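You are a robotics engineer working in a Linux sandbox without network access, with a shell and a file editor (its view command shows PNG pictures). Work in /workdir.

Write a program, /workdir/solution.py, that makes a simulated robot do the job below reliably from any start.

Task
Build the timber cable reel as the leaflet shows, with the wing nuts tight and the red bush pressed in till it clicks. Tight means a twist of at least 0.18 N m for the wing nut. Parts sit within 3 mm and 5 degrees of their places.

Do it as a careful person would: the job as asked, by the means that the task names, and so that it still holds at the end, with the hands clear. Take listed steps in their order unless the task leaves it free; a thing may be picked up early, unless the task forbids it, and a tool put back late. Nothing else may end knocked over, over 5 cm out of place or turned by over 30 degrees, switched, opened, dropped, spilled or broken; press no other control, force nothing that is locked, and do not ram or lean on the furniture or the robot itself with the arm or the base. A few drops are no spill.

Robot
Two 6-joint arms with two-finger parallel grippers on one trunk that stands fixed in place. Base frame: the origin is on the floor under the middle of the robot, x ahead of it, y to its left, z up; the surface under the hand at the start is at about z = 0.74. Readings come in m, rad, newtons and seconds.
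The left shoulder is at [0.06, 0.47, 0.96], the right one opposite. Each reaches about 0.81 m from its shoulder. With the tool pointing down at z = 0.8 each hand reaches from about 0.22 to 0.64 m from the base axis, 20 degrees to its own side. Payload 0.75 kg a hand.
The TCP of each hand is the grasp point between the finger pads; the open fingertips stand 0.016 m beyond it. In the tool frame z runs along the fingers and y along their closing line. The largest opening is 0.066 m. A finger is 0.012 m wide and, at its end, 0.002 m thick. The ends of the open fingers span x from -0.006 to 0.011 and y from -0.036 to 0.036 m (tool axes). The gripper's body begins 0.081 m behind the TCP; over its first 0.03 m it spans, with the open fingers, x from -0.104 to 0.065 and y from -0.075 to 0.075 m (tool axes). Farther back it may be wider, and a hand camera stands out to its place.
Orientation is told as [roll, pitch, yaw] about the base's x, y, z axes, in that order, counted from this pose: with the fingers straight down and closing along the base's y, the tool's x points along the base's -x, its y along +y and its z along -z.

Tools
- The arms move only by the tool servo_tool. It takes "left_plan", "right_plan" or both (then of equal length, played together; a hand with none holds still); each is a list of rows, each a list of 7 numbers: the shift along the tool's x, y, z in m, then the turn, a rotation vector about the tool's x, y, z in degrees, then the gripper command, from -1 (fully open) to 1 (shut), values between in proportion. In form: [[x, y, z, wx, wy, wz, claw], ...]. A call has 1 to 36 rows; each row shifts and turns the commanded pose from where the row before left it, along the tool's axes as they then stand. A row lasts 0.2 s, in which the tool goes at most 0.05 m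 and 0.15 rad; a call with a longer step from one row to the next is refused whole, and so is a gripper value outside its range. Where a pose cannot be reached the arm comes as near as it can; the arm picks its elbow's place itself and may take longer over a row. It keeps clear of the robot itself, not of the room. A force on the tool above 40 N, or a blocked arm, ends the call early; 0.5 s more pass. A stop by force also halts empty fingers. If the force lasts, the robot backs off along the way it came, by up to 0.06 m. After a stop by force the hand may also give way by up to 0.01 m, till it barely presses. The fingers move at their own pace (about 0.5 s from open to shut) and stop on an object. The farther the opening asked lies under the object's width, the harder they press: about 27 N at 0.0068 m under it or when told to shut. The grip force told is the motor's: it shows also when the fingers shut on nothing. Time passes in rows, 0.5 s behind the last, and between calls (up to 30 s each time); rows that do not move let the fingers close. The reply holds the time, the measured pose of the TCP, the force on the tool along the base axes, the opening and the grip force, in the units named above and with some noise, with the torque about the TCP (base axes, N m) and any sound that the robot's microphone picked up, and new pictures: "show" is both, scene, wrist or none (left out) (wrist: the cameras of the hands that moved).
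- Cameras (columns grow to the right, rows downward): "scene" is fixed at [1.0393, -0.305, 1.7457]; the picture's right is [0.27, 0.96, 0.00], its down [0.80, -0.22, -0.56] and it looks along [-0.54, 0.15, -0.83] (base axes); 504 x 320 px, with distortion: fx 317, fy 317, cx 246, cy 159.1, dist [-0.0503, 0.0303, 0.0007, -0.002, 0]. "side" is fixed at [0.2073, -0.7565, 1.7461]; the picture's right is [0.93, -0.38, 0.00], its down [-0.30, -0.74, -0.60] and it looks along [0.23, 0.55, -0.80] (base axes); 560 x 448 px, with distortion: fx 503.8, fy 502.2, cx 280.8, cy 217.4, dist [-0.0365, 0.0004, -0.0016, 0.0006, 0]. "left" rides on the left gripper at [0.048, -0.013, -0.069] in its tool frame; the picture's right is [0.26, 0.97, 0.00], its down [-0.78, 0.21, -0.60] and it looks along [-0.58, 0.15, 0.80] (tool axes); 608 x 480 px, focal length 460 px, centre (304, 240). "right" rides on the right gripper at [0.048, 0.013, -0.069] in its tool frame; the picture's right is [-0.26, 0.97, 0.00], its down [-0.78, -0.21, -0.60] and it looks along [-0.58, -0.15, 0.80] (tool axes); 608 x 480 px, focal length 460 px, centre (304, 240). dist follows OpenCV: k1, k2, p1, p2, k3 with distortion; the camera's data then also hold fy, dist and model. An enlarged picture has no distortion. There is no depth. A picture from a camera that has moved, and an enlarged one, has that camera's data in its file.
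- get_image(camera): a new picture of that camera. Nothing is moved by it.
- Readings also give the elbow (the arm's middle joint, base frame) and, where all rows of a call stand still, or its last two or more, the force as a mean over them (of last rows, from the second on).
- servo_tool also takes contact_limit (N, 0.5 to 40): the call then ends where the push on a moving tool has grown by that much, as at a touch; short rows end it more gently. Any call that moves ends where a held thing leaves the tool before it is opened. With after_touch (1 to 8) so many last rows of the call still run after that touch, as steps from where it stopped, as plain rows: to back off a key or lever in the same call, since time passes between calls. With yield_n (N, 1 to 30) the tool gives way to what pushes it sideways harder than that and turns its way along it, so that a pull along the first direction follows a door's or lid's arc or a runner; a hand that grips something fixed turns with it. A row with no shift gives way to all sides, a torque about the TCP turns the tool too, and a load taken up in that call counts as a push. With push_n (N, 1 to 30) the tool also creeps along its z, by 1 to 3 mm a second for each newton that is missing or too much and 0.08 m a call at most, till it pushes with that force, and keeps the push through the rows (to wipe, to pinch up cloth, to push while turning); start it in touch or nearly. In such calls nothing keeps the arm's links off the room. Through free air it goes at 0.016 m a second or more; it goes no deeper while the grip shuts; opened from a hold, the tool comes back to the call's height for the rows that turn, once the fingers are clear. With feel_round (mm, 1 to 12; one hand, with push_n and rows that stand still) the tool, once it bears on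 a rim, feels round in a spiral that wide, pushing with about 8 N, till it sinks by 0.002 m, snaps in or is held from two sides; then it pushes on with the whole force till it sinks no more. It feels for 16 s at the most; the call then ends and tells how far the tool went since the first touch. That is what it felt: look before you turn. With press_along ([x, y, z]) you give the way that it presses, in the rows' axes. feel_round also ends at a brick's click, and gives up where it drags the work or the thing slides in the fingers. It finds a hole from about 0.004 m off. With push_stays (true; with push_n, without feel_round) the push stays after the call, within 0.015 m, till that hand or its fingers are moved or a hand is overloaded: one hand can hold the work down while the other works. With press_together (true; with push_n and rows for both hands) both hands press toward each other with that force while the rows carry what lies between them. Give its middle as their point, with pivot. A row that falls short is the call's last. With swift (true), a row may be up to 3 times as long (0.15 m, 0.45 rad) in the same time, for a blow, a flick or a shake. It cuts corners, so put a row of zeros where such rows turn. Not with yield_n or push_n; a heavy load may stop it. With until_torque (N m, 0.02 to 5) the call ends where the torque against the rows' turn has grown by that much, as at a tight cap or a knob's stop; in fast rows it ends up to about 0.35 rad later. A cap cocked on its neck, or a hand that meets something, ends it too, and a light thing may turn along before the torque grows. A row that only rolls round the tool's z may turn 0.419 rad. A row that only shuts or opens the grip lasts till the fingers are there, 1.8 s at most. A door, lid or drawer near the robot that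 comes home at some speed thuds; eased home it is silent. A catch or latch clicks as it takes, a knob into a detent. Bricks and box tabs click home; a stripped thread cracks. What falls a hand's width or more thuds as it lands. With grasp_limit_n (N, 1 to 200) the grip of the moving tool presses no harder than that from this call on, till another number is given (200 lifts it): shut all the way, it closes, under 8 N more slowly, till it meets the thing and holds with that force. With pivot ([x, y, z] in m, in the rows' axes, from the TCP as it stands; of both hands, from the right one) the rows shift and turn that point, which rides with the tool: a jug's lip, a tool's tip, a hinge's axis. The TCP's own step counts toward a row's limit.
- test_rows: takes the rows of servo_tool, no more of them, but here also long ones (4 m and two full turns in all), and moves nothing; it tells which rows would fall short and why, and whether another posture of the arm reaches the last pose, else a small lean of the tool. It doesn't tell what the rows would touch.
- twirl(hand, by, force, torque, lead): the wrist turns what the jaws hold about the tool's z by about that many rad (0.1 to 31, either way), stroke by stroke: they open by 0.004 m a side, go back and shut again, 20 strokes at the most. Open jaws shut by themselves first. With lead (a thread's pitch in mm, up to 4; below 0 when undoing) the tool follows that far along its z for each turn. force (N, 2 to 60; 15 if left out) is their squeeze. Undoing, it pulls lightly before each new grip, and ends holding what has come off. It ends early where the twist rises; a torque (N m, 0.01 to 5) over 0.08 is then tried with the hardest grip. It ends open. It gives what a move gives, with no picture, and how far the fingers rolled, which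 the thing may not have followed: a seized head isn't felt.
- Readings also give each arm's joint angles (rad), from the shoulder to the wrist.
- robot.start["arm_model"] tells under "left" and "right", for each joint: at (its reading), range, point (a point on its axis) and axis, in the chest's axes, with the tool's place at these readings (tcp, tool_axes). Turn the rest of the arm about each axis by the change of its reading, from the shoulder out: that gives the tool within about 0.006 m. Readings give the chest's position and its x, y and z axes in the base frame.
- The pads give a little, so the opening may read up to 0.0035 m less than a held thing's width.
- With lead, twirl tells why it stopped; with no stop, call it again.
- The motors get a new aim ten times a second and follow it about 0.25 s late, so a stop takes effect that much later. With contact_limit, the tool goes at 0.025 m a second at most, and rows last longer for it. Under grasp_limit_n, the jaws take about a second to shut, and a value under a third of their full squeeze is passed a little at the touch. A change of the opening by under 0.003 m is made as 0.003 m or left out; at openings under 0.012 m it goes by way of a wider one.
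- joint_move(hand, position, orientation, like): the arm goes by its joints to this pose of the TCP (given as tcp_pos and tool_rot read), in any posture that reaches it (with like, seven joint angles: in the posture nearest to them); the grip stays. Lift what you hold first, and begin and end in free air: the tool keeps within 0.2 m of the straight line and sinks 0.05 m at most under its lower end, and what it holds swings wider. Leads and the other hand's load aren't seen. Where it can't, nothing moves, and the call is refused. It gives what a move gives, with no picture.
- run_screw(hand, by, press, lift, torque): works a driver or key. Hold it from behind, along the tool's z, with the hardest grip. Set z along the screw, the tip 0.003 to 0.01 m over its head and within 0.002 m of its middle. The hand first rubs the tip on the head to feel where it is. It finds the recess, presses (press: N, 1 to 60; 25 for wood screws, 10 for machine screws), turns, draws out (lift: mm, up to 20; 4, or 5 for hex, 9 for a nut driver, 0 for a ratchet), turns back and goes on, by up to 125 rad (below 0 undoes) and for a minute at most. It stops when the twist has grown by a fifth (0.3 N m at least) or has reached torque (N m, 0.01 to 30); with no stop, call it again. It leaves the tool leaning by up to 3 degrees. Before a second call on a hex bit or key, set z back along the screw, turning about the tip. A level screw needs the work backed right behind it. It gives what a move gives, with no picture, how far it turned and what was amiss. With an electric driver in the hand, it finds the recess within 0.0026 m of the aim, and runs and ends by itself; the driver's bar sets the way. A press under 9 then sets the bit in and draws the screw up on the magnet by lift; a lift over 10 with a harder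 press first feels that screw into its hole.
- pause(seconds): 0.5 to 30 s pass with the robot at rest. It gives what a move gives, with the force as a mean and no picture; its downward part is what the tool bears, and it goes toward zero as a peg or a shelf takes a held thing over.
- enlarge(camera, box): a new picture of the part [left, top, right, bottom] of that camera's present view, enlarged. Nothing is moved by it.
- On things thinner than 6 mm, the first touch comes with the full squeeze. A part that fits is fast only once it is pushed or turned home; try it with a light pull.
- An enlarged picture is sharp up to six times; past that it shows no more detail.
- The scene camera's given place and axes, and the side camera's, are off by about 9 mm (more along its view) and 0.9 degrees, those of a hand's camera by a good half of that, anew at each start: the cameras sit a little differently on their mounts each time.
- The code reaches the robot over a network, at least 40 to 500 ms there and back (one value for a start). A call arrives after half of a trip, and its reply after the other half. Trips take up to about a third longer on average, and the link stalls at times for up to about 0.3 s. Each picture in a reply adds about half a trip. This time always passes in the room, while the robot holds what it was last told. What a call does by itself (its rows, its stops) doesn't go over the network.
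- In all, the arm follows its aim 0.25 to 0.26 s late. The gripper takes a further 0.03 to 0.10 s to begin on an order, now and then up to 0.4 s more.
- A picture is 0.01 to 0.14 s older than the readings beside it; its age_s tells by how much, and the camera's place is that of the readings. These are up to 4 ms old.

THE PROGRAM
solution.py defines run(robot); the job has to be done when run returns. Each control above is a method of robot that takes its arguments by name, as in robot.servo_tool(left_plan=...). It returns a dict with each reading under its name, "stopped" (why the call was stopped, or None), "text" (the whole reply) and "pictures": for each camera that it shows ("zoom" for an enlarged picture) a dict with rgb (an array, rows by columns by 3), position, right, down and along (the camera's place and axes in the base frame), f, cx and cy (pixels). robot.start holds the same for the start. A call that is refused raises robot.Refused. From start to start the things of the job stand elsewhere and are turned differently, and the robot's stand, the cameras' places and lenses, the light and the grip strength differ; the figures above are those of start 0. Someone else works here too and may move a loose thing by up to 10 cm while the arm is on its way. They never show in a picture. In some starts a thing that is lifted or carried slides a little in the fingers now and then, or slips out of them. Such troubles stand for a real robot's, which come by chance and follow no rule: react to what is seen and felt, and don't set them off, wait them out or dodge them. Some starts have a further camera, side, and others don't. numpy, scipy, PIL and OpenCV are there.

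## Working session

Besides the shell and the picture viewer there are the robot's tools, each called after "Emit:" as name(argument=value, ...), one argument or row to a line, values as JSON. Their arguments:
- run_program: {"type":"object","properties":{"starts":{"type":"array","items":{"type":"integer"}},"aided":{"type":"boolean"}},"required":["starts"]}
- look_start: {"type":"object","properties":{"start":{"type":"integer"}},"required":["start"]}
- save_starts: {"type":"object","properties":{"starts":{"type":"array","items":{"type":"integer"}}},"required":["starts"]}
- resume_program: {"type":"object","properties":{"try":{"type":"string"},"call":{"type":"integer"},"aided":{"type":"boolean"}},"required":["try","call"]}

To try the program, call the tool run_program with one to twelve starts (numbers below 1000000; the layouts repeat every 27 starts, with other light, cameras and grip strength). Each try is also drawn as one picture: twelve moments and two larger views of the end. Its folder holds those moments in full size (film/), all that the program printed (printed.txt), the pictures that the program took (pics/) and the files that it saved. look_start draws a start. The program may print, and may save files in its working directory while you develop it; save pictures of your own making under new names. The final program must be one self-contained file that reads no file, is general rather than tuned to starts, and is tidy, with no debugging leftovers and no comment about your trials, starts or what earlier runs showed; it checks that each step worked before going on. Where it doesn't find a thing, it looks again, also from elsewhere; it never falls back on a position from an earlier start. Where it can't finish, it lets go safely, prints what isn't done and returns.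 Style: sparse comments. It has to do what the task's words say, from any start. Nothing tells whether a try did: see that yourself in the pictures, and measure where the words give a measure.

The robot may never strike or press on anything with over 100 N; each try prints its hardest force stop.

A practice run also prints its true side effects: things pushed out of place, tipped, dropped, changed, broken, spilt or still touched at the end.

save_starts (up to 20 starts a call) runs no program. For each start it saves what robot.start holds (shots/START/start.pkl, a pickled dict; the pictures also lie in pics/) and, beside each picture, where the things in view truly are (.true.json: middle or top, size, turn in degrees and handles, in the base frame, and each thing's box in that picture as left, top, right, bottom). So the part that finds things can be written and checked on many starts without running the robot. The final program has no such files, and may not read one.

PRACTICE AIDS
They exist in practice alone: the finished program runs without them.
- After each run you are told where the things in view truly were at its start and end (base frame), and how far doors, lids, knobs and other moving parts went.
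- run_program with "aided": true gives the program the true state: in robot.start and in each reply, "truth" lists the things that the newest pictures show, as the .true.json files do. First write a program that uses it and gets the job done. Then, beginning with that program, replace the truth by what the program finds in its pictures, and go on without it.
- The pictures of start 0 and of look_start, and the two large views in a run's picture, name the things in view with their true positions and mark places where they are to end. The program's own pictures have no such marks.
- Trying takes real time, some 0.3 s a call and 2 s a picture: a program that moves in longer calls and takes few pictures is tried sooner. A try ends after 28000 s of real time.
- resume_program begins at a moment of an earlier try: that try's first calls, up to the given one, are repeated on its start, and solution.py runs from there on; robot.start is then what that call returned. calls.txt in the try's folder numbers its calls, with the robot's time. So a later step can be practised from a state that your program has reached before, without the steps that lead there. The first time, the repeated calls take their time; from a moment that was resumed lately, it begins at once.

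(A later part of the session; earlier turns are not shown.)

```bash
cd /workdir; cat src/g_hands.py
```

```text
# ---------------------------------------------------------------- handling

BACK = pose((0, 0, -45 * MM))
TURNS = np.arange(0, 360, 15) * DEG
UPPER_SEAT = flat(0, 0, DECK - PLY)
DECK_SHAPE = upper_flange().shape
for rod in RODS:
    rod_end(DECK_SHAPE, rod, PLY + 4 * MM, ROD_TOP - DECK + PLY)


class Lost(Trouble):
    """A part is not where it was thought to be."""

    def __init__(self, part, place):
        super().__init__('the %s was lost from sight' % part.kind.name)
        self.part, self.place = part, place


class Moved(Trouble):
    """The reel is not where it was thought to be."""

    def __init__(self):
        super().__init__('the reel was lost from sight')


class Workplace:
    """What stands on the bench, and the moves of the hands among it."""

    def __init__(self, robot):
        self.robot = robot
        self.right, self.left = self.arms = [Arm(robot, 'right'), Arm(robot, 'left')]
        self.bench, self.top, self.reel = Bench(), None, None
        self.ground = np.where(CELLS[..., 0] < 0.62, 0.16, 0.36).astype(np.float32)
        self.loose, self.built, self.views = [], [], []

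    @property
    def decked(self):
        return any(kind is UPPER for kind, _ in self.built)

    def things(self, without=None):
        loose = [(part.kind.shape, part.T) for part in self.loose if part is not without and part is not self.right.part]
        return loose + [(kind.shape, self.reel @ seat) for kind, seat in self.built]

    def heights(self, without=None):
        reel = [] if self.reel is None else [(LOWER, self.reel)]
        return np.maximum(self.ground, paint(reel + self.things(without)))

    def access(self, arm, room, T, opening):
        """What it costs the arm to work at T; infinite where it cannot."""
        q = arm.solve(T)
        if q is None:
            return np.inf
        cost = (np.arccos(np.clip(-T[2, 2], -1, 1)) ** 2 + 3 * max(0.55 - q[4], 0) + max(abs(q[3]) - 1.2, 0)
                + 0.02 * q[5] ** 2 + 2 * max(abs(q[5]) - 2.5, 0) + 3 * max(2.05 - arm.rest - q[2], 0))
        cost += room.cost(T, opening)
        if cost < np.inf and any(arm.solve(U) is None for U in (T @ BACK, moved(T, Z * 0.035), moved(T, -Z * 0.01))):
            return np.inf
        return cost if cost < np.inf and room.cost(T @ BACK, opening) < np.inf else np.inf

    def go(self, arm, goal, beside=False, **options):
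        """Takes the hand, and what it holds, over everything to the goal."""
        if not beside:
            self.park(self.left if arm is self.right else self.right)
        room, start, end = Room(self.heights(arm.part)), arm.tool, arm.solve(goal, -0.06)
        cargo = np.zeros((1, 3)) if arm.part is None else put(arm.held, arm.part.kind.skin)

        def clearance(q, margin):
            T = arm.true(q)
            return room.over(np.vstack(hand_at(T, max(arm.width, arm.opening)) + (put(T, cargo),)), margin)

        lowest = min(start[2, 3], goal[2, 3])
        for height in [] if end is None else lowest + np.arange(0, 0.33, 0.025):
            try:
                up, down = arm.rise(start, height), arm.rise(goal, height)
                middle = arm.across(up[-1] if up else arm.q, down[-1] if down else end)
            except Trouble:
                break
            if all(clearance(q, 20) > 16 * MM for q in [up[-1] if up else arm.q] + middle):
                slanted = [q for T, path in ((start, up), (goal, down)) for q in path
                           if norm((at(arm.true(q)) - at(T))[:2]) > 5 * MM]
                if all(clearance(q, 2) > 0 for q in slanted):
                    if not arm.follow(up + middle + down[-2::-1] + [end] * bool(down), **options):
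                        self.check_hold(arm)
                        raise Trouble('the %s arm was stopped on its way' % arm.side)
                    return
        raise Trouble('the %s hand finds no free way' % arm.side)

    def park(self, arm):
        if not arm.parked:
            self.go(arm, pose((0.26, -0.5 * arm.mirror, 1.03), downward(0.3 * arm.mirror)), beside=True)
            arm.parked = True

    def view_of(self, arm, target, distance, turn=0.0, lean=-0.3, **options):
        """A picture of the target from about that far above it, or None if the arm cannot get one."""
        room, choices = Room(self.heights(arm.part) + 0.03), []
        for yaw, pitch in itertools.product((0, 0.5, -0.5, 1.1, -1.1), np.arange(-0.4, 0.9, 0.2)):
            T = arm.viewpoint(target, downward(bearing(target - arm.base) + turn + yaw, pitch), distance, 150)
            if arm.solve(T, 0.03) is not None and room.cost(T, OPENING) == 0:
                choices.append((abs(yaw) * 0.4 + abs(pitch - lean), T))
        if not choices:
            return None
        arm.opening = OPENING if arm.part is None else 0
        self.go(arm, min(choices, key=lambda choice: choice[0])[1], rest=1, show='wrist', **options)
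        return arm.look()

    def see(self, view, part, reach=10 * MM):
        """The part's pose as this picture has it, or None."""
        kind, others = part.kind, self.things(part)
        guess = best_pose([view], kind.shape, [part.T], square(reach, max(1.2 * MM, reach / 12)), 3, others)[1]
        tilt = 0.008 if part.rest is kind.rests[0] else 0.08
        spread = [5 * MM, 5 * MM, 5 * MM, tilt, tilt, 0.01 if kind.is_round and tilt < 0.01 else 0.15]
        towards = unit(view.eye - part.middle)
        fits = [Fit([view], kind.shape, moved(guess, towards * d * MM), spread, (9, 5, 3, 2), others, pivot=kind.middle)
                for d in (0, -5, 5)]
        fit = max(fits, key=lambda fit: fit.share)
        log('  see', kind.name, round(fit.share, 2), fit.seen, gap(fit.T, part.T) * 1e3)
        snap('see', view, [(kind.shape, fit.T)], others)
        if fit.share > 0.5 and fit.seen > 25:
            return ranged(fit.T, part.T, kind.grasps[0].contact, view.eye, np.array([1, 1, 1.2 * MM]))

    def see_reel(self, view, held=(), reach=6 * MM):
        """The reel's pose as this picture has it, or None."""
        shape, seat = (DECK_SHAPE, UPPER_SEAT) if self.decked else (LOWER, np.eye(4))
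        others = [thing for thing in self.things(view.arm.part) if thing[0] is not UPPER.shape or not self.decked]
        others += list(held)
        guess = best_pose([view], shape, [self.reel @ seat], square(reach, max(1.5 * MM, reach / 12)), 3, others)[1]
        fits = [Fit([view], shape, T, [4 * MM, 4 * MM, 3 * MM, 0.006, 0.006, 0.03], (8, 5, 3, 2), others, pivot=Z * PLY)
                for T in (guess, self.reel @ seat)]
        fit = max(fits, key=lambda fit: fit.share)
        log('  reel', round(fit.share, 2), fit.seen, gap(fit.T, self.reel @ seat) * 1e3)
        snap('reel', view, [(shape, fit.T)] + list(held), others)
        return fit.T @ inv(seat) if fit.share > 0.68 and fit.seen > 40 else None

    def see_held(self, arm, view):
        """Finds how the part lies in the fingers."""
        self.check_hold(arm)
        kind, contact, axes = arm.part.kind, arm.grasp.contact, view.tool[:3, :3]
        known = view.tool @ arm.held
        spread = [3 * MM, 0.8 * MM, 3 * MM, 0.012, 0.04, 0.015]
        turns = [known @ pose(contact) @ pose(R=rot(arm.held[1, :3] * a * DEG)) @ pose(-contact) for a in range(-24, 25, 6)]
        slid = best_pose([view], kind.shape, turns, square(12 * MM, 1.5 * MM) @ axes[:, [0, 2, 1]].T, 4)[1]
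        fits = [Fit([view], kind.shape, T, spread, (12, 7, 4, 2.5, 2), axes=axes, pivot=contact) for T in (known, slid)]
        fit = fits[fits[1].share > fits[0].share + 0.12]
        log('  held', [round(f.share, 2) for f in fits], fit.seen, gap(inv(view.tool) @ fit.T @ pose(contact), arm.held @ pose(contact)) * 1e3)
        snap('held', view, [(kind.shape, fit.T)], ())
        if fit.share > 0.4 and fit.seen > 15:
            arm.held = inv(view.tool) @ ranged(fit.T, known, contact, view.eye, np.array([1.5, 1, 2.5]) * MM, axes)
        return kind.shape, view.tool @ arm.held

    def check_hold(self, arm):
        if arm.part is not None and not -5 * MM < arm.width - arm.grasp.width < 2 * MM:
            part, place = arm.part, at(arm.tool)
            log('  width', arm.width)
            if arm.width > 2 * MM:
                raise Trouble('the %s sits badly in the fingers' % part.kind.name)
            arm.part, arm.load = None, 0.0
            raise Lost(part, place)

    def pick(self, arm, part, grasp):
        kind = part.kind
        log('pick', arm.side, kind.name, at(part.T) * 1e3, 'tilt', round(grasp.tilt / DEG), 'q', arm.solve(part.T @ grasp.T))
        arm.opening = grasp.opening
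        self.go(arm, part.T @ grasp.T @ BACK, rest=1, show='wrist')
        seen = self.see(arm.look(), part)
        if seen is None:
            raise Lost(part, part.middle)
        goal = seen @ grasp.T
        flush = kind is WASHER and self.heights(part)[cell_of(put(goal, (PAD, 0.016, TIP)))] > seen[2, 3] - BENCH - 5 * MM
        arm.glide(goal @ pose((0, 0, -10 * MM)), 0.018)
        arm.settle(goal @ pose((0, 0, -10 * MM)), within=1.3 * MM, upright=3 * MM, tries=3)
        if flush:
            arm.touch_down(goal)
        else:
            arm.glide(goal, 0.01)
            arm.settle(goal, within=1.3 * MM, upright=min(1.2 * MM + kind.radius / 40, 2.5 * MM), tries=4)
        miss = gap(arm.tool, goal)
        if norm(miss[:3]) > 5 * MM:
            part.failed.append(grasp)
            raise Trouble('the fingers do not get round the %s' % kind.name)
        arm.opening = 0
        arm.send([np.zeros(6)] * 2)
        contact = put(inv(arm.tool) @ seen, grasp.contact) * (1, 0, 1)
        R = (inv(arm.tool) @ seen)[:3, :3]
        R = swing(R @ grasp.T[:3, 1], Y) @ R
        arm.part, arm.grasp, arm.held = part, grasp, pose(contact - R @ grasp.contact, R)
        log('  grip', round(arm.width * 1e3, 1), arm.reply[arm.side + '_grasp_force'], miss * 1e3)
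        if abs(arm.width - grasp.width + 1.5 * MM) > 3.2 * MM:
            arm.part = None
            part.failed.append(grasp)
            raise Trouble('the fingers missed the %s' % kind.name)
        lifted = moved(arm.tool, Z * 0.03)
        arm.load = kind.weight
        arm.glide(lifted, 0.012)
        self.check_hold(arm)

    def let_go(self, arm, room=6 * MM):
        """Opens the fingers and draws them back; gives the pose that the part had."""
        T, start = arm.tool @ arm.held, arm.tool
        arm.grip(min(arm.grasp.width + 2 * room, OPENING))
        arm.part, arm.load = None, 0.0
        arm.glide(arm.raised(start @ BACK, 0), 0.015)
        return T

    def set_down(self, arm, goal, rest):
        part = arm.part
        log('set', arm.side, at(goal) * 1e3, 'q', arm.solve(goal @ inv(arm.held)))
        self.go(arm, moved(goal @ inv(arm.held), Z * 0.03), rest=1, show='wrist')
        self.see_held(arm, arm.look())
        tool = goal @ inv(arm.held)
        arm.glide(moved(tool, Z * 7 * MM), 0.015)
        arm.settle(moved(tool, Z * 7 * MM), within=3 * MM, upright=3 * MM, tries=2)
        arm.touch_down(tool)
        self.check_hold(arm)
        part.rest, part.failed = rest, []
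        part.T = part.seated(self.let_go(arm), (goal @ inv(rest.T))[2, 3])

    def spots(self, part, arms, taken=None, count=7):
        """Free places for the part within reach of those arms, with their costs."""
        heights, radius = self.heights(part), part.rest.extent if part.kind is not TUBE else 0.013
        free = depth_in(self.top & (heights == 0) & (True if taken is None else ~taken))
        cost = 25 * np.maximum(radius + 0.035 - free, 0) + 6 * np.maximum(0.1 - depth_in(heights < 0.06), 0)
        cost[free < radius + 0.008] = np.inf
        levels = np.zeros(GRID)
        if self.decked and part.kind in (WASHER, NUT):
            deck = (np.abs(distance_to(at(self.reel)) - 0.099) < CELL) & (grown(heights, 0.028) < DECK + 3 * MM)
            cost[deck], levels[deck] = 0, DECK
        for arm in arms:
            span = distance_to(arm.base)
            cost += (12 if arm is self.right else 5) * np.maximum(span - 0.5, 0) + 5 * np.maximum(0.4 - span, 0)
        found = []
        while len(found) < count and cost.min() < 4:
            best = np.unravel_index(cost.argmin(), cost.shape)
            found.append((float(cost[best]), np.r_[CELLS[best], BENCH + levels[best]]))
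            cost[distance_to(CELLS[best]) < 0.03] = np.inf
        return found

    def takes(self, arm, room, part, grasps):
        costs = [(self.access(arm, room, part.T @ grasp.T, grasp.opening) + grasp.cost + 2 * part.failed.count(grasp), grasp)
                 for grasp in grasps]
        return sorted((pair for pair in costs if pair[0] < np.inf), key=lambda pair: pair[0])

    def best_move(self, arm, part, grasps, goals, leaning=1.65, opening=None):
        """The cost, grasp and goal of the easiest way to take the part to one of the (cost, pose) goals."""
        room, choices = Room(self.heights(part)), []
        for cost, grasp in self.takes(arm, room, part, grasps):
            for more, goal in goals:
                tilt = np.arccos(np.clip(-goal[2, :3] @ grasp.T[:3, 2], -1, 1))
                choices += [(cost + more + tilt ** 2, cost + more, grasp, goal)] * bool(tilt < leaning)
        best = np.inf, None, None
        for least, cost, grasp, goal in sorted(choices, key=lambda choice: choice[0])[:6000]:
            if least > best[0] - 0.25:
                break
            cost += self.access(arm, room, goal @ grasp.T, opening or grasp.opening)
            if cost < best[0]:
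                best = cost, grasp, goal
        return best

    def shift(self, part, taken=None, onward=True):
        """Moves the part to a free place; with onward, to one where the right hand can take it upright."""
        upright, plans = part.kind.rests[0], []
        for arm in self.arms:
            if norm((part.middle - arm.base)[:2]) < 0.78:
                spots = self.spots(part, {arm, self.right} if onward else {arm}, taken)
                for rest in {upright, part.rest}:
                    goals = [(cost, flat(*spot, yaw) @ rest.T) for cost, spot in spots for yaw in TURNS]
                    cost, grasp, goal = self.best_move(arm, part, part.kind.grasps, goals)
                    cost += (rest is not upright) * (2.0 + 2 * part.hops) + 0.6 * (arm is self.left)
                    plans.append((cost, arm, grasp, goal, rest))
        cost, arm, grasp, goal, rest = min(plans, key=lambda plan: plan[0], default=[np.inf] * 5)
        log('shift', part.kind.name, [(plan[1].side, round(plan[0], 2)) for plan in plans])
        if cost == np.inf:
            raise Trouble('no hand can move the %s' % part.kind.name)
        self.pick(arm, part, grasp)
        self.set_down(arm, goal, rest)
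        part.hops += 1
```

```bash
cd /workdir; cat src/h_survey.py
```

```text
# ---------------------------------------------------------------- getting ready

LOOKOUTS = [(0.36, 0.08), (0.56, 0.08), (0.56, 0.33), (0.36, 0.33), (0.36, 0.58), (0.54, 0.58)]
AS_LAID_OUT = {TUBE: (0, 0), STAVE: (0, 6), UPPER: (0, 0), WASHER: (0, 16), NUT: (1, 3), BUSH: (0, 0)}
WITHIN_REACH = 0.478


class Site(Workplace):
    """Finds the parts and brings the lower flange within the right arm's reach."""

    def lookouts(self, arm):
        return [np.array([x, -y * arm.mirror, BENCH]) for x, y in LOOKOUTS]

    def reel_guesses(self):
        for arm in self.arms:
            self.park(arm)
        cameras = [name for name in ('scene', 'side') if name in self.robot.start['pictures']]
        views = [View(self.robot.get_image(camera=name)['pictures'][name]) for name in cameras]
        yield from sorted((disc for view in views for disc in wooden_discs(view)), key=lambda disc: -disc[0])
        for arm in self.arms:
            for target in self.lookouts(arm):
                view = self.view_of(arm, target, 0.45)
                yield from wooden_discs(view) if view else []

    def first_sight(self):
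        for _, guess in self.reel_guesses():
            view = self.view_of(self.right, at(guess), 0.38)
            fit = view and rough_lower(view, guess, 0.08)
            log('first sight', at(guess), fit and fit.share)
            if fit and fit.share > 0.62 and fit.seen > 150:
                return view, fit.T
        raise Trouble('the lower flange was not found')

    def calibrate(self):
        calibration = Calibration(self.arms, None)
        calibration.add(*self.first_sight())
        for arm in self.arms:
            views = [view for view in calibration.sightings if view.arm is arm]
            for seed, count in enumerate((8, 4, 0)):
                if not count:
                    raise Trouble('the sightings of the lower flange do not agree')
                for q in calibration.stations(arm, count, seed):
                    self.go(arm, arm.true(q), rest=1, show='wrist')
                    views.append(arm.look())
                    fit = rough_lower(views[-1], calibration.flange, 0.06)
                    log('  station', round(fit.share, 2), fit.seen, gap(fit.T, calibration.flange) * 1e3)
                    if fit.share > 0.65 and fit.seen > 150:
                        calibration.add(views[-1], fit.T)
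                        calibration.solve([arm])
                arm.doubt = 13
                calibration.revise(views)
                calibration.solve([arm])
                misses = calibration.misses([arm])
                log('calibrated', arm.side, len(misses), np.linalg.norm(misses, axis=-1), arm.error * 1e3, at(calibration.flange) * 1e3)
                if sum(norm(miss) < 6 for miss in misses) >= max(7, 0.75 * len(misses)):
                    break
            for view in views:
                view.refresh()
            self.bench.learn_tint(views, calibration.flange)
            for view in views:
                self.bench.add(view)
            self.views += views + self.overview(arm)
        self.reel = calibration.flange

    def overview(self, arm, turn=0.0, distance=0.42):
        views = [view for view in (self.view_of(arm, target, distance, turn) for target in self.lookouts(arm)) if view]
        for view in views:
            view.wide = True
            self.bench.add(view)
        return views

    def placed(self, kind):
        return [part for part in self.loose if part.kind is kind]

    def missing(self, kind):
        return kind.count - len(self.placed(kind)) - sum(other is kind for other, _ in self.built)

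    def enter(self, parts):
        """Takes up those of the found parts that are not yet known."""
        for part in parts:
            known = [other.middle for other in self.placed(part.kind)]
            known += [put(self.reel @ seat, kind.middle) for kind, seat in self.built if kind is part.kind]
            new = all(norm((part.middle - middle)[:2]) > min(part.kind.radius, 0.02) for middle in known)
            log('  found', part.kind.name, round(part.score, 2), part.middle * 1e3, part.kind.rests.index(part.rest), new)
            if new and part.score > 0.36 and self.missing(part.kind) > 0:
                self.loose.append(part)

    def survey(self):
        for attempt in range(3):
            try:
                self.views = []
                self.calibrate()
                break
            except Trouble:
                if attempt == 2:
                    raise
                self.bench = Bench()
        views = [view for view in self.views if view.wide]
        for attempt in range(3):
            for kind, (rest, support) in AS_LAID_OUT.items():
                if self.missing(kind):
                    self.enter(find_parts(views, kind, [kind.rests[rest]], [BENCH + support * MM]))
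            if attempt == 2 or not any(self.missing(kind) for kind in KINDS):
                break
            views = [view for view in self.views if not view.wide]
            if attempt:
                views = self.overview(self.left, 0.9, 0.36) + self.overview(self.right, -0.9, 0.36)
        self.views = []
        self.map_ground()

    def map_ground(self):
        """Places the stave rack and the washer board by what stands on them, and the leaflet."""
        staves, washers = (np.array([part.middle for part in self.placed(kind)]) for kind in (STAVE, WASHER))
        if len(staves) < 5 or len(washers) < 2:
            raise Trouble('the staves and washers were not found')
        yaw = np.angle(np.sum([np.exp(2j * yaw_of(part.T)) for part in self.placed(STAVE)]) * -1) / 2
        spread = staves @ rot(Z * yaw)
        rack = flat(*(rot(Z * yaw) @ (spread.min(0) + spread.max(0)) / 2)[:2], BENCH, yaw)
        offset = np.median(put(inv(rack), washers)[:, 0])
        holders = paint([(RACK, rack), (BOARD, rack @ flat(offset, 0, 0, np.pi * (offset > 0)))])
        self.top = self.bench.top(np.maximum(holders, paint([(LOWER, self.reel)] + self.things())) > 0)
        self.ground = np.maximum(holders, self.bench.leaflet(self.top))
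        for part in self.placed(NUT):
            under = np.median(holders[cell_of(put(part.T, NUT.skin))])
            part.T = part.seated(part.T, BENCH + min(under, 8 * MM))
        log('rack', at(rack) * 1e3, yaw / DEG, offset)

    def sweep(self, target):
        """The cells that the lower flange passes on its way to the target."""
        start, way = at(self.reel)[:2], (target - at(self.reel))[:2]
        share = np.clip((CELLS - start) @ way / (way @ way + 1e-9), 0, 1)
        return np.linalg.norm(CELLS - start - share[..., None] * way, axis=2) < RIM_RADIUS + 0.02

    def building_site(self):
        """The best place for the lower flange: near the right arm, with room left to hand parts over."""
        here, small = at(self.reel), [part for part in self.loose if part.kind is not UPPER]
        fixed = np.maximum(self.ground, paint([(UPPER.shape, part.T) for part in self.placed(UPPER)])) > 0
        clear, inside = depth_in(~fixed), depth_in(self.top)
        free = depth_in(self.top & ~fixed & (paint(self.things()) == 0))
        handover = (12 * np.maximum(distance_to(self.right.base) - 0.5, 0) + 25 * np.maximum(0.06 - free, 0)
                    + 5 * np.maximum(distance_to(self.left.base) - 0.5, 0) + 9 * (free < 0.04))
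        places, handover = CELLS[::3, ::3][handover[::3, ::3] < 4], handover[::3, ::3][handover[::3, ::3] < 4]
        choices = []
        for span, turn in itertools.product(np.arange(0.42, 0.475, 0.01), np.arange(-0.5, 0.5, 0.015)):
            target = self.right.base * (1, 1, 0) + span * heading(bearing(here - self.right.base) + turn) + Z * BENCH
            path = here + np.linspace(0, 1, 30)[:, None] * (target - here)
            room = clear[cell_of(path)]
            if inside[cell_of(target)] > 0.1 and room.min() > min(room[0] - 3 * MM, 0.128):
                blockers = sum(np.linalg.norm(path - part.middle, axis=1).min() < 0.165 for part in small if part.kind is not STAVE)
                passing = np.min(handover[np.linalg.norm(places - target[:2], axis=1) > 0.175], initial=4)
                cost = (3 * norm(target - here) + 0.3 * blockers + passing + 15 * max(span - 0.455, 0)
                        + 30 * max(0.145 - room[-1], 0) + 30 * max(0.125 - inside[cell_of(target)], 0))
                choices.append((cost, target))
        if not choices:
            raise Trouble('there is no room for the reel within reach')
        log('site', *min(choices, key=lambda choice: choice[0]))
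        return min(choices, key=lambda choice: choice[0])[1]

    def bring_near(self):
        """One step toward the building site: a part out of the way, or a pull on the flange."""
        target = self.building_site()
        swept = self.sweep(target)
        for part in self.loose:
            if part.kind not in (UPPER, STAVE) and swept[cell_of(put(part.T, part.kind.skin))].any():
                if self.ground[cell_of(part.middle)] == 0:
                    return self.shift(part, grown(swept.astype(np.uint8), 0.02) > 0, onward=False)
        self.drag(target)

    def drag(self, target):
        arm, room, way = self.right, Room(self.heights()), target - at(self.reel)
        choices = []
        for rod, turn, pitch in itertools.product(RODS, (0, 0.8, -0.8), (0, 0.25, 0.5, 0.75)):
            R = downward(bearing(at(self.reel) - arm.base) + turn, pitch)
            T = pose(put(self.reel, rod + Z * (ROD_TOP - 0.022)) - R @ (PAD, 0, TIP - 6 * MM), R)
            cost = self.access(arm, room, T, 0.034) + self.access(arm, Room(self.ground), moved(T, way), 0.034)
            choices.append((cost - 2 * unit(self.reel[:3, :3] @ rod) @ unit(way), inv(self.reel) @ T))
        cost, hold = min(choices, key=lambda choice: choice[0])
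        if cost == np.inf:
            raise Trouble('no rod of the lower flange is within reach')
        arm.opening = 0.034
        self.go(arm, self.reel @ hold @ BACK, rest=1, show='wrist')
        goal = self.sight_reel(arm.look()) @ hold
        if norm(target - at(self.reel) - way) < 0.01:
            arm.glide(goal, 0.015)
            arm.settle(goal, within=1.5 * MM, upright=4 * MM, tries=3)
            arm.opening = 0
            arm.send([np.zeros(6)] * 2)
            log('drag', way * 1e3, arm.width)
            if 3 * MM < arm.width < 11 * MM:
                start = arm.tool
                arm.glide(moved(start, way), 0.008)
                self.reel = moved(self.reel, (at(arm.tool) - at(start)) * (1, 1, 0))
            arm.grip(0.034)
            arm.glide(arm.raised(arm.tool @ BACK, 0), 0.015)
            self.find_reel()

    def find_reel(self):
        """Looks for the reel near its last place, and takes it to have turned by the least that fits."""
        shape, seat = (DECK_SHAPE, UPPER_SEAT) if self.decked else (LOWER, np.eye(4))
        for arm, turn in itertools.product([arm for arm in self.arms if arm.part is None], (0, 0.9, -0.9)):
            view = self.view_of(arm, at(self.reel @ seat), 0.36, turn)
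            if view:
                T = best_pose([in_wood(view)], OUTLINE, [self.reel @ seat], square(0.13, 5 * MM), 5)[1]
                T = Fit([view], RIM, T, [0.02, 0.02, 2 * MM, 0.01, 0.01, 0.001], (14, 8, 4, 2)).T
                turns = [flat(T[0, 3], T[1, 3], BENCH, yaw_of(self.reel) + a) for a in np.arange(-44, 45, 2) * DEG]
                scores = [best_pose([view], shape, [U @ seat], square(2 * MM, 2 * MM), 2.5, self.on_reel(U))[0] for U in turns]
                last, self.reel = self.reel, turns[int(np.argmax(scores))]
                try:
                    return self.sight_reel(view)
                except Moved:
                    self.reel = last
        raise Moved()

    def on_reel(self, reel):
        return [(kind.shape, reel @ seat) for kind, seat in self.built if kind is not UPPER]

    def sight_reel(self, view, held=(), reach=6 * MM):
        """The reel's pose as this picture has it; it is also kept for later."""
        seen = self.see_reel(view, held, reach)
        if seen is None:
            raise Moved()
        self.reel = flat(seen[0, 3], seen[1, 3], BENCH, yaw_of(seen))
        return seen
```

```bash
cd /workdir; cat src/i_job.py src/x_dev.py; cat dev/ed.py dev/sn.py dev/rv.py
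```

```text
# ---------------------------------------------------------------- building

SEATS = {TUBE: [flat(0, 0, FLOOR)],
         STAVE: [flat(0, 0, FLOOR, a) @ pose(X * 72.5 * MM) for a in np.arange(22.5, 360, 45) * DEG],
         UPPER: [UPPER_SEAT],
         WASHER: [pose(rod + Z * DECK) for rod in RODS],
         NUT: [pose(rod + Z * (DECK + 4 * MM)) for rod in RODS],
         BUSH: [flat(0, 0, DECK + 8.5 * MM)]}


class Job(Site):
    def empty_seats(self, kind):
        return [seat for seat in SEATS[kind]
                if not any(other is kind and norm(at(taken) - at(seat)) < 0.01 for other, taken in self.built)]

    def next_seat(self, kind):
        """The far seats first, so that the last and tightest one is nearest to the arm."""
        def way_round(seat):
            return (bearing(at(self.reel @ seat) - at(self.reel)) - bearing(self.right.base - at(self.reel)) - 0.4) % (2 * np.pi)
        return min(self.empty_seats(kind), key=way_round)

    def fetch(self, kind, seat, turns, leaning, opening=None):
        """Takes such a part in the right hand, for the seat under one of those turns; None if it is only brought nearer."""
        parts = sorted(self.placed(kind), key=lambda part: norm(part.middle - self.right.base) + 0.1 * len(part.failed))
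        if not parts:
            return self.search(kind)
        goals = [(0, self.reel @ seat @ flat(0, 0, 0, turn)) for turn in turns]
        grasps = [grasp for grasp in kind.grasps if grasp.tilt < leaning]
        cost, grasp, goal = self.best_move(self.right, parts[0], grasps, goals, leaning, opening)
        log('fetch', kind.name, round(cost, 2))
        if cost > 3 + parts[0].hops:
            return self.shift(parts[0])
        seat = inv(self.reel) @ goal
        self.pick(self.right, parts[0], grasp)
        return seat

    def aim(self, seat):
        """The tool's pose that seats the held part, by a look at both the part and the reel."""
        arm = self.right
        view = arm.look()
        held = self.see_held(arm, view)
        return self.sight_reel(view, [held]) @ seat @ inv(arm.held)

    def insert(self, goal, depth, beyond=5 * MM, least=None):
        """Lines the part up over an opening that deep and lowers it in. True if it went home."""
        arm, foot = self.right, at(self.right.held)
        entry = moved(goal, Z * (depth - 1 * MM))
        above = arm.poise(entry, foot, 6 * MM)
        arm.follow(arm.line(arm.tool, moved(above, Z * 5 * MM), 0.012) + [arm.solve(above, -0.06)])
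        arm.settle(entry, foot)
        level = put(entry, foot)[2]
        entered = arm.dip(foot, level - 3.5 * MM, 8 * MM) < level - 1.2 * MM
        left = arm.press(goal, beyond, 0.005) if entered else depth
        log('  insert', entered, gap(arm.tool @ arm.held, goal @ arm.held) * 1e3)
        self.check_hold(arm)
        if left > (least or 3.5 * MM):
            arm.glide(moved(arm.tool, Z * (depth + 6 * MM - arm.tool[2, 3] + goal[2, 3])), 0.01)
        return left <= (least or 3.5 * MM)

    def lower_in(self, seat, offset, depth, aim=None, **options):
        arm, aim = self.right, aim or self.aim
        self.go(arm, moved(self.reel @ seat @ inv(arm.held), offset), rest=1, show='wrist')
        goal = aim(seat)
        for attempt in range(8):
            if self.insert(moved(goal, heading(attempt * 2.4) * (attempt > 1) * 1.5 * MM), depth, **options):
                return
            arm.glide(moved(goal, offset), 0.015, rest=1, show='wrist')
            goal = aim(seat)
        raise Trouble('the %s does not go in' % arm.part.kind.name)

    def leave(self, seat, room=6 * MM):
        """Lets the part go and checks that it sits in its seat."""
        arm, part = self.right, self.right.part
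        self.check_hold(arm)
        self.let_go(arm, room)
        part.T, part.rest = self.reel @ seat, part.kind.rests[0]
        arm.opening = OPENING
        arm.follow([arm.q], rest=2, show='wrist')
        view = arm.look()
        seen = self.see(view, part, 4 * MM)
        if seen is None:
            raise Lost(part, part.middle)
        if part.kind is not UPPER:
            reel = self.sight_reel(view, [(part.kind.shape, seen)])
            miss = gap(seen @ pose(part.kind.middle), reel @ seat @ pose(part.kind.middle))
            log('  left', miss * 1e3)
            if norm(miss[:2]) > 3 * MM or abs(miss[2]) > 3.5 * MM:
                part.T = seen
                raise Trouble('the %s is not in its seat' % part.kind.name)
        self.loose.remove(part)
        self.built.append((part.kind, seat))

    def fit_tube(self, seat):
        seat = self.fetch(TUBE, seat, TURNS, 0.6)
        if seat is not None:
            self.lower_in(seat, Z * 0.03, PLY - FLOOR)
            self.leave(seat)

    def fit_stave(self, seat):
        seat = self.fetch(STAVE, seat, [0], 0.3, 0.025)
        if seat is not None:
            self.lower_in(seat, Z * 0.022 + (self.reel @ seat)[:3, 0] * 0.014, PLY - FLOOR)
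            self.leave(seat, 4 * MM)

    def aim_from_aside(self, seat):
        """Like aim, but the flange hides the reel from its own hand's camera, so the left one looks."""
        arm = self.right
        self.see_held(arm, arm.look())
        view = self.view_of(self.left, at(self.reel) + Z * 0.07, 0.36, lean=0.6, beside=True)
        if view is None:
            return self.reel @ seat @ inv(arm.held)
        held = arm.tool @ arm.held
        fit = Fit([view], UPPER.shape, held, [4 * MM, 4 * MM, 3 * MM, 0.02, 0.02, 0.02], (10, 6, 3, 2))
        reel = self.see_reel(view, [(UPPER.shape, fit.T)])
        log('  aside', round(fit.share, 2), fit.seen, gap(fit.T, held) * 1e3)
        snap('aside', view, [(UPPER.shape, fit.T)])
        if reel is None:
            raise Moved()
        if fit.share > 0.6:
            self.reel = moved(self.reel, (at(reel @ seat) - at(fit.T) - at(self.reel) + at(held)) * (1, 1, 0))
        return self.reel @ seat @ inv(arm.held)

    def fit_upper(self, seat):
        seat = self.fetch(UPPER, seat, np.arange(4) * np.pi / 2, 0.6)
        if seat is not None:
            depth = ROD_TOP - seat[2, 3]
            self.lower_in(seat, Z * (depth + 0.014), depth, self.aim_from_aside, beyond=10 * MM)
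            self.leave(seat)

    def fit_washer(self, seat):
        seat = self.fetch(WASHER, seat, TURNS, 0.2)
        if seat is not None:
            self.lower_in(seat, Z * 0.04, ROD_TOP - DECK, beyond=3 * MM)
            self.leave(seat)

    def fit_nut(self, seat):
        seat = self.fetch(NUT, seat, TURNS, 0.1)
        if seat is not None:
            raise SystemExit

    def fit_bush(self, seat):
        raise SystemExit

    def search(self, kind, place=None):
        """Looks for missing parts of that kind, lying in any way: first near that place, then all over."""
        levels = [0, 7 * MM, PLY] + [DECK] * self.decked
        rounds = [(arm, target, turn) for turn in (0, 0.9, -0.9) for arm in self.arms for target in self.lookouts(arm)]
        if place is not None:
            arm = min(self.arms, key=lambda arm: norm(place - arm.base))
            rounds = [(arm, np.r_[place[:2], BENCH], turn) for turn in (0, 0.9)] + sorted(
                rounds, key=lambda look: norm(look[1] - place) + abs(look[2]))
        for arm, target, turn in rounds:
            view = self.view_of(arm, target, 0.38, turn)
            if view:
                found = find_parts([view], kind, kind.rests, BENCH + np.array(levels), None, self.on_reel(self.reel))
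                self.enter(self.supported(part) for part in found)
                if not self.missing(kind):
                    return
        if not self.placed(kind):
            raise Trouble('a %s cannot be found' % kind.name)

    def supported(self, part):
        """The part, put on the level of what lies under it."""
        flanges = [(Shape(1).bulk(cylinder(RIM_RADIUS, 0, DECK if self.decked else PLY)), self.reel)]
        flanges += [(Shape(1).bulk(cylinder(RIM_RADIUS, 0, PLY)), other.T) for other in self.placed(UPPER)]
        level = np.maximum(np.minimum(self.ground, 8 * MM), paint(flanges))[cell_of(part.middle)]
        log('  supported', part.T[2, 3] - part.rest.T[2, 3] - BENCH, level)
        part.T = part.seated(part.T, BENCH + level)
        return part

    def step(self):
        """Does the next piece of the job. False once nothing is left."""
        if self.top is None:
            self.survey()
            return True
        if not self.built and norm((at(self.reel) - self.right.base)[:2]) > WITHIN_REACH:
            self.bring_near()
            return True
        steps = self.fit_tube, self.fit_stave, self.fit_upper, self.fit_washer, self.fit_nut, self.fit_bush
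        for kind, fit in zip(KINDS, steps):
            if self.empty_seats(kind):
                fit(self.next_seat(kind))
                return True
        return False

    def put_away(self, arm):
        """Sets down what the hand holds, at a free place."""
        part, room = arm.part, Room(self.heights(arm.part))
        goals = [(cost + (rest is not part.kind.rests[0]), flat(*spot, yaw) @ rest.T, rest)
                 for cost, spot in self.spots(part, {arm}) for yaw in TURNS for rest in {part.kind.rests[0], part.rest}]
        goals = [(cost + self.access(arm, room, goal @ inv(arm.held), arm.grasp.opening), goal, rest) for cost, goal, rest in goals]
        cost, goal, rest = min(goals, key=lambda goal: goal[0], default=[np.inf] * 3)
        if cost == np.inf:
            raise Trouble('there is no room to set the %s down' % part.kind.name)
        self.set_down(arm, goal, rest)

    def recover(self, trouble):
        """Gets the hands clear and finds out how things stand."""
        for arm in self.arms:
            if arm.part is None and not arm.parked:
                arm.grip(min(max(arm.width + 0.012, arm.opening), OPENING))
                arm.glide(arm.raised(arm.tool @ BACK, 0), 0.015)
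        if isinstance(trouble, Lost) and trouble.part in self.loose:
            self.loose.remove(trouble.part)
        if isinstance(trouble, Moved):
            self.find_reel()
        for arm in self.arms:
            if arm.part is not None:
                self.put_away(arm)
        if isinstance(trouble, Lost):
            self.search(trouble.part.kind, trouble.place)

    def work(self):
        trouble = None
        for _ in range(6):
            try:
                if trouble:
                    self.recover(trouble)
                while self.step():
                    pass
                return
            except Trouble as error:
                log('TROUBLE', repr(error))
                print(error)
                trouble = error

import sys, os, pickle, gzip, time, traceback
sys.path.insert(0, '/workdir/dev')
from hook import Logged
DEV = {}
def log(*a):
    r = DEV['robot']
    print('%d %.0f' % (r.n, r.clock), *a, file=DEV['f'], flush=True)
def snap(tag, view, items, others=()):
    img = np.ascontiguousarray(view.rgb[..., ::-1]).copy()
    img = cv2.resize(img, None, fx=1.5, fy=1.5, interpolation=cv2.INTER_CUBIC)
    for k, (s, T) in enumerate(items):
        for u in view.project(put(T, view.edges(s, T, others if k == 0 else ())[0])):
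            cv2.circle(img, tuple(int(x) for x in np.round(((u + .5) * 1.5 - .5) * 16)), 16, [(0, 0, 255), (0, 255, 0)][k % 2], -1, cv2.LINE_AA, 4)
    cv2.putText(img, '%d %s' % (DEV['robot'].n, tag), (5, 22), 0, .8, (0, 255, 255), 2)
    os.makedirs('snaps', exist_ok=True)
    cv2.imwrite('snaps/%04d_%s.jpg' % (DEV['robot'].n, tag), img, [1, 85])
    DEV.setdefault('views', {})[DEV['robot'].n] = 1
    pickle.dump((DEV['robot'].n, tag, view.arm and (view.arm.side, view.arm.error, view.load), [T for _, T in items]), DEV['sf']); DEV['sf'].flush()
def _ids():
    d = {}
    for i, k in enumerate(KINDS):
        d['k%d' % i] = k; d['s%d' % i] = k.shape
        for j, r in enumerate(k.rests): d['r%d_%d' % (i, j)] = r
        for j, g in enumerate(k.grasps): d['g%d_%d' % (i, j)] = g
    for c in (Job, Arm, Part, Bench, View): d['c' + c.__name__] = c
    return d
def save(job, name):
    ids = {id(v): k for k, v in _ids().items()}; ids[id(job.robot)] = 'robot'
    class P(pickle.Pickler):
        def persistent_id(s, o): return ids.get(id(o))
    keep = [(a, a.reply, a.looked) for a in job.arms]
    for a in job.arms: a.reply = {k: ({} if k == 'pictures' else v) for k, v in a.reply.items()}; a.looked = None
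    b = job.bench; job.bench = copy.copy(b)
    job.bench.plain, job.bench.white, job.bench.shown = (x.astype(np.float16) for x in (b.plain, b.white, b.shown))
    os.makedirs('ck', exist_ok=True)
    with gzip.open(name, 'wb', 1) as f: P(f, 2).dump(job)
    job.bench = b
    for a, r, l in keep: a.reply, a.looked = r, l
def restore(name, robot):
    ids = _ids(); ids['robot'] = robot
    class U(pickle.Unpickler):
        def persistent_load(s, k): return ids[k]
    job = U(gzip.open(name)).load()
    b = job.bench; b.plain, b.white, b.shown = (x.astype(float) for x in (b.plain, b.white, b.shown))
    return job
def run(robot):
    np.set_printoptions(precision=1, suppress=True, linewidth=190)
    resumed = robot.start['clock'] > 0
    n0 = 0
    if resumed:
        import glob
        key = '%.4f_%.4f' % (robot.start['right_tcp_pos'][0] + robot.start['left_tcp_pos'][0], robot.start['right_tcp_pos'][1] + robot.start['left_tcp_pos'][1])
        files = sorted(glob.glob('/workdir/runs/*/ck/*_' + key + '.pkl'))
        name = files[-1] if files else open('/workdir/dev/resume.txt').read().strip()
        n0 = int(os.path.basename(name).split('_')[0])
    robot = Logged(robot, n0)
    DEV.update(robot=robot, f=open('dbg.txt', 'w'), sf=open('snaps.pkl', 'wb'))
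    if resumed:
        job = restore(name, robot); log('resumed', name)
        for a in job.arms: a.read(robot.start)
    else:
        job = Job(robot)
    step = job.step
    def stepped():
        r = robot.last
        if job.top is not None and 'right_tcp_pos' in r and 'left_tcp_pos' in r:
            del job.step
            save(job, 'ck/%04d_%.4f_%.4f.pkl' % (robot.n, r['right_tcp_pos'][0] + r['left_tcp_pos'][0], r['right_tcp_pos'][1] + r['left_tcp_pos'][1]))
            job.step = stepped
        log('=== step', len(job.built), 'cpu', round(time.process_time()), 'pics', robot.npic)
        return step()
    job.step = stepped
    try:
        if 'experiment' in globals(): experiment(job)
        elif hasattr(job, 'work'): job.work()
        else:
            while job.step(): pass
    except BaseException:
        log(traceback.format_exc()); print(traceback.format_exc()[-300:])
    print('built', len(job.built), 'calls', robot.n, 'pics', robot.npic, 'cpu', round(time.process_time()), 'clock', robot.clock)
def edit(p,*pairs):
    p='/workdir/src/'+p; s=open(p).read()
    for a,b in zip(pairs[::2],pairs[1::2]):
        if isinstance(a,tuple):
            i=s.index(a[0]); j=s.index(a[1],i+1) if a[1] else len(s); s=s[:i]+b+s[j:]
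        else:
            assert s.count(a)==1,(s.count(a),a); s=s.replace(a,b)
    open(p,'w').write(s)
import sys,glob,cv2,numpy as np
run=sys.argv[1]; ims=[]
for a in sys.argv[2:]:
    for f in sorted(glob.glob(f'/workdir/runs/{run}/snaps/{int(a.split("_")[0]):04d}_{a.split("_")[1] if "_" in a else "*"}.jpg')): ims.append(cv2.imread(f))
n=len(ims); c=1 if n==1 else 2 if n<=4 else 3
if n>1: ims=[cv2.resize(i,None,fx=.8 if n<=4 else .6,fy=.8 if n<=4 else .6,interpolation=cv2.INTER_AREA) for i in ims]
while len(ims)%c: ims.append(ims[0]*0)
cv2.imwrite('/workdir/v/a.png',np.vstack([np.hstack(ims[i:i+c]) for i in range(0,len(ims),c)]))
from show import *
class RV:
    def __init__(s,run):
        s.L=load(run); s.R={n:r for n,_,_,r in s.L}; s.K={n:k for n,_,k,_ in s.L}; s.S={}
        st=s.L[0][3] if 'arm_model' in s.L[0][3] else pickle.load(open('/workdir/shots/%d/start.pkl'%(int(run.split('start')[1].split('_')[0])%27),'rb'))
        s.start=st; s.arms={k:Arm(Fake(st),k) for k in('right','left')}
        with open(f'/workdir/runs/{run}/snaps.pkl','rb') as f:
            while True:
                try: n,tag,a,Ts=pickle.load(f); s.S.setdefault((n,tag),[]).append((a,Ts))
                except EOFError: break
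    def get(s,n,tag,i=0):
        (side,err,load_),Ts=s.S[n,tag][i]; a=s.arms[side]; a.error=err; a.load=load_; a.doubt=13; a.read(s.R[n])
        return View(pic(s.R[n]['pictures'][side]),a),Ts
```

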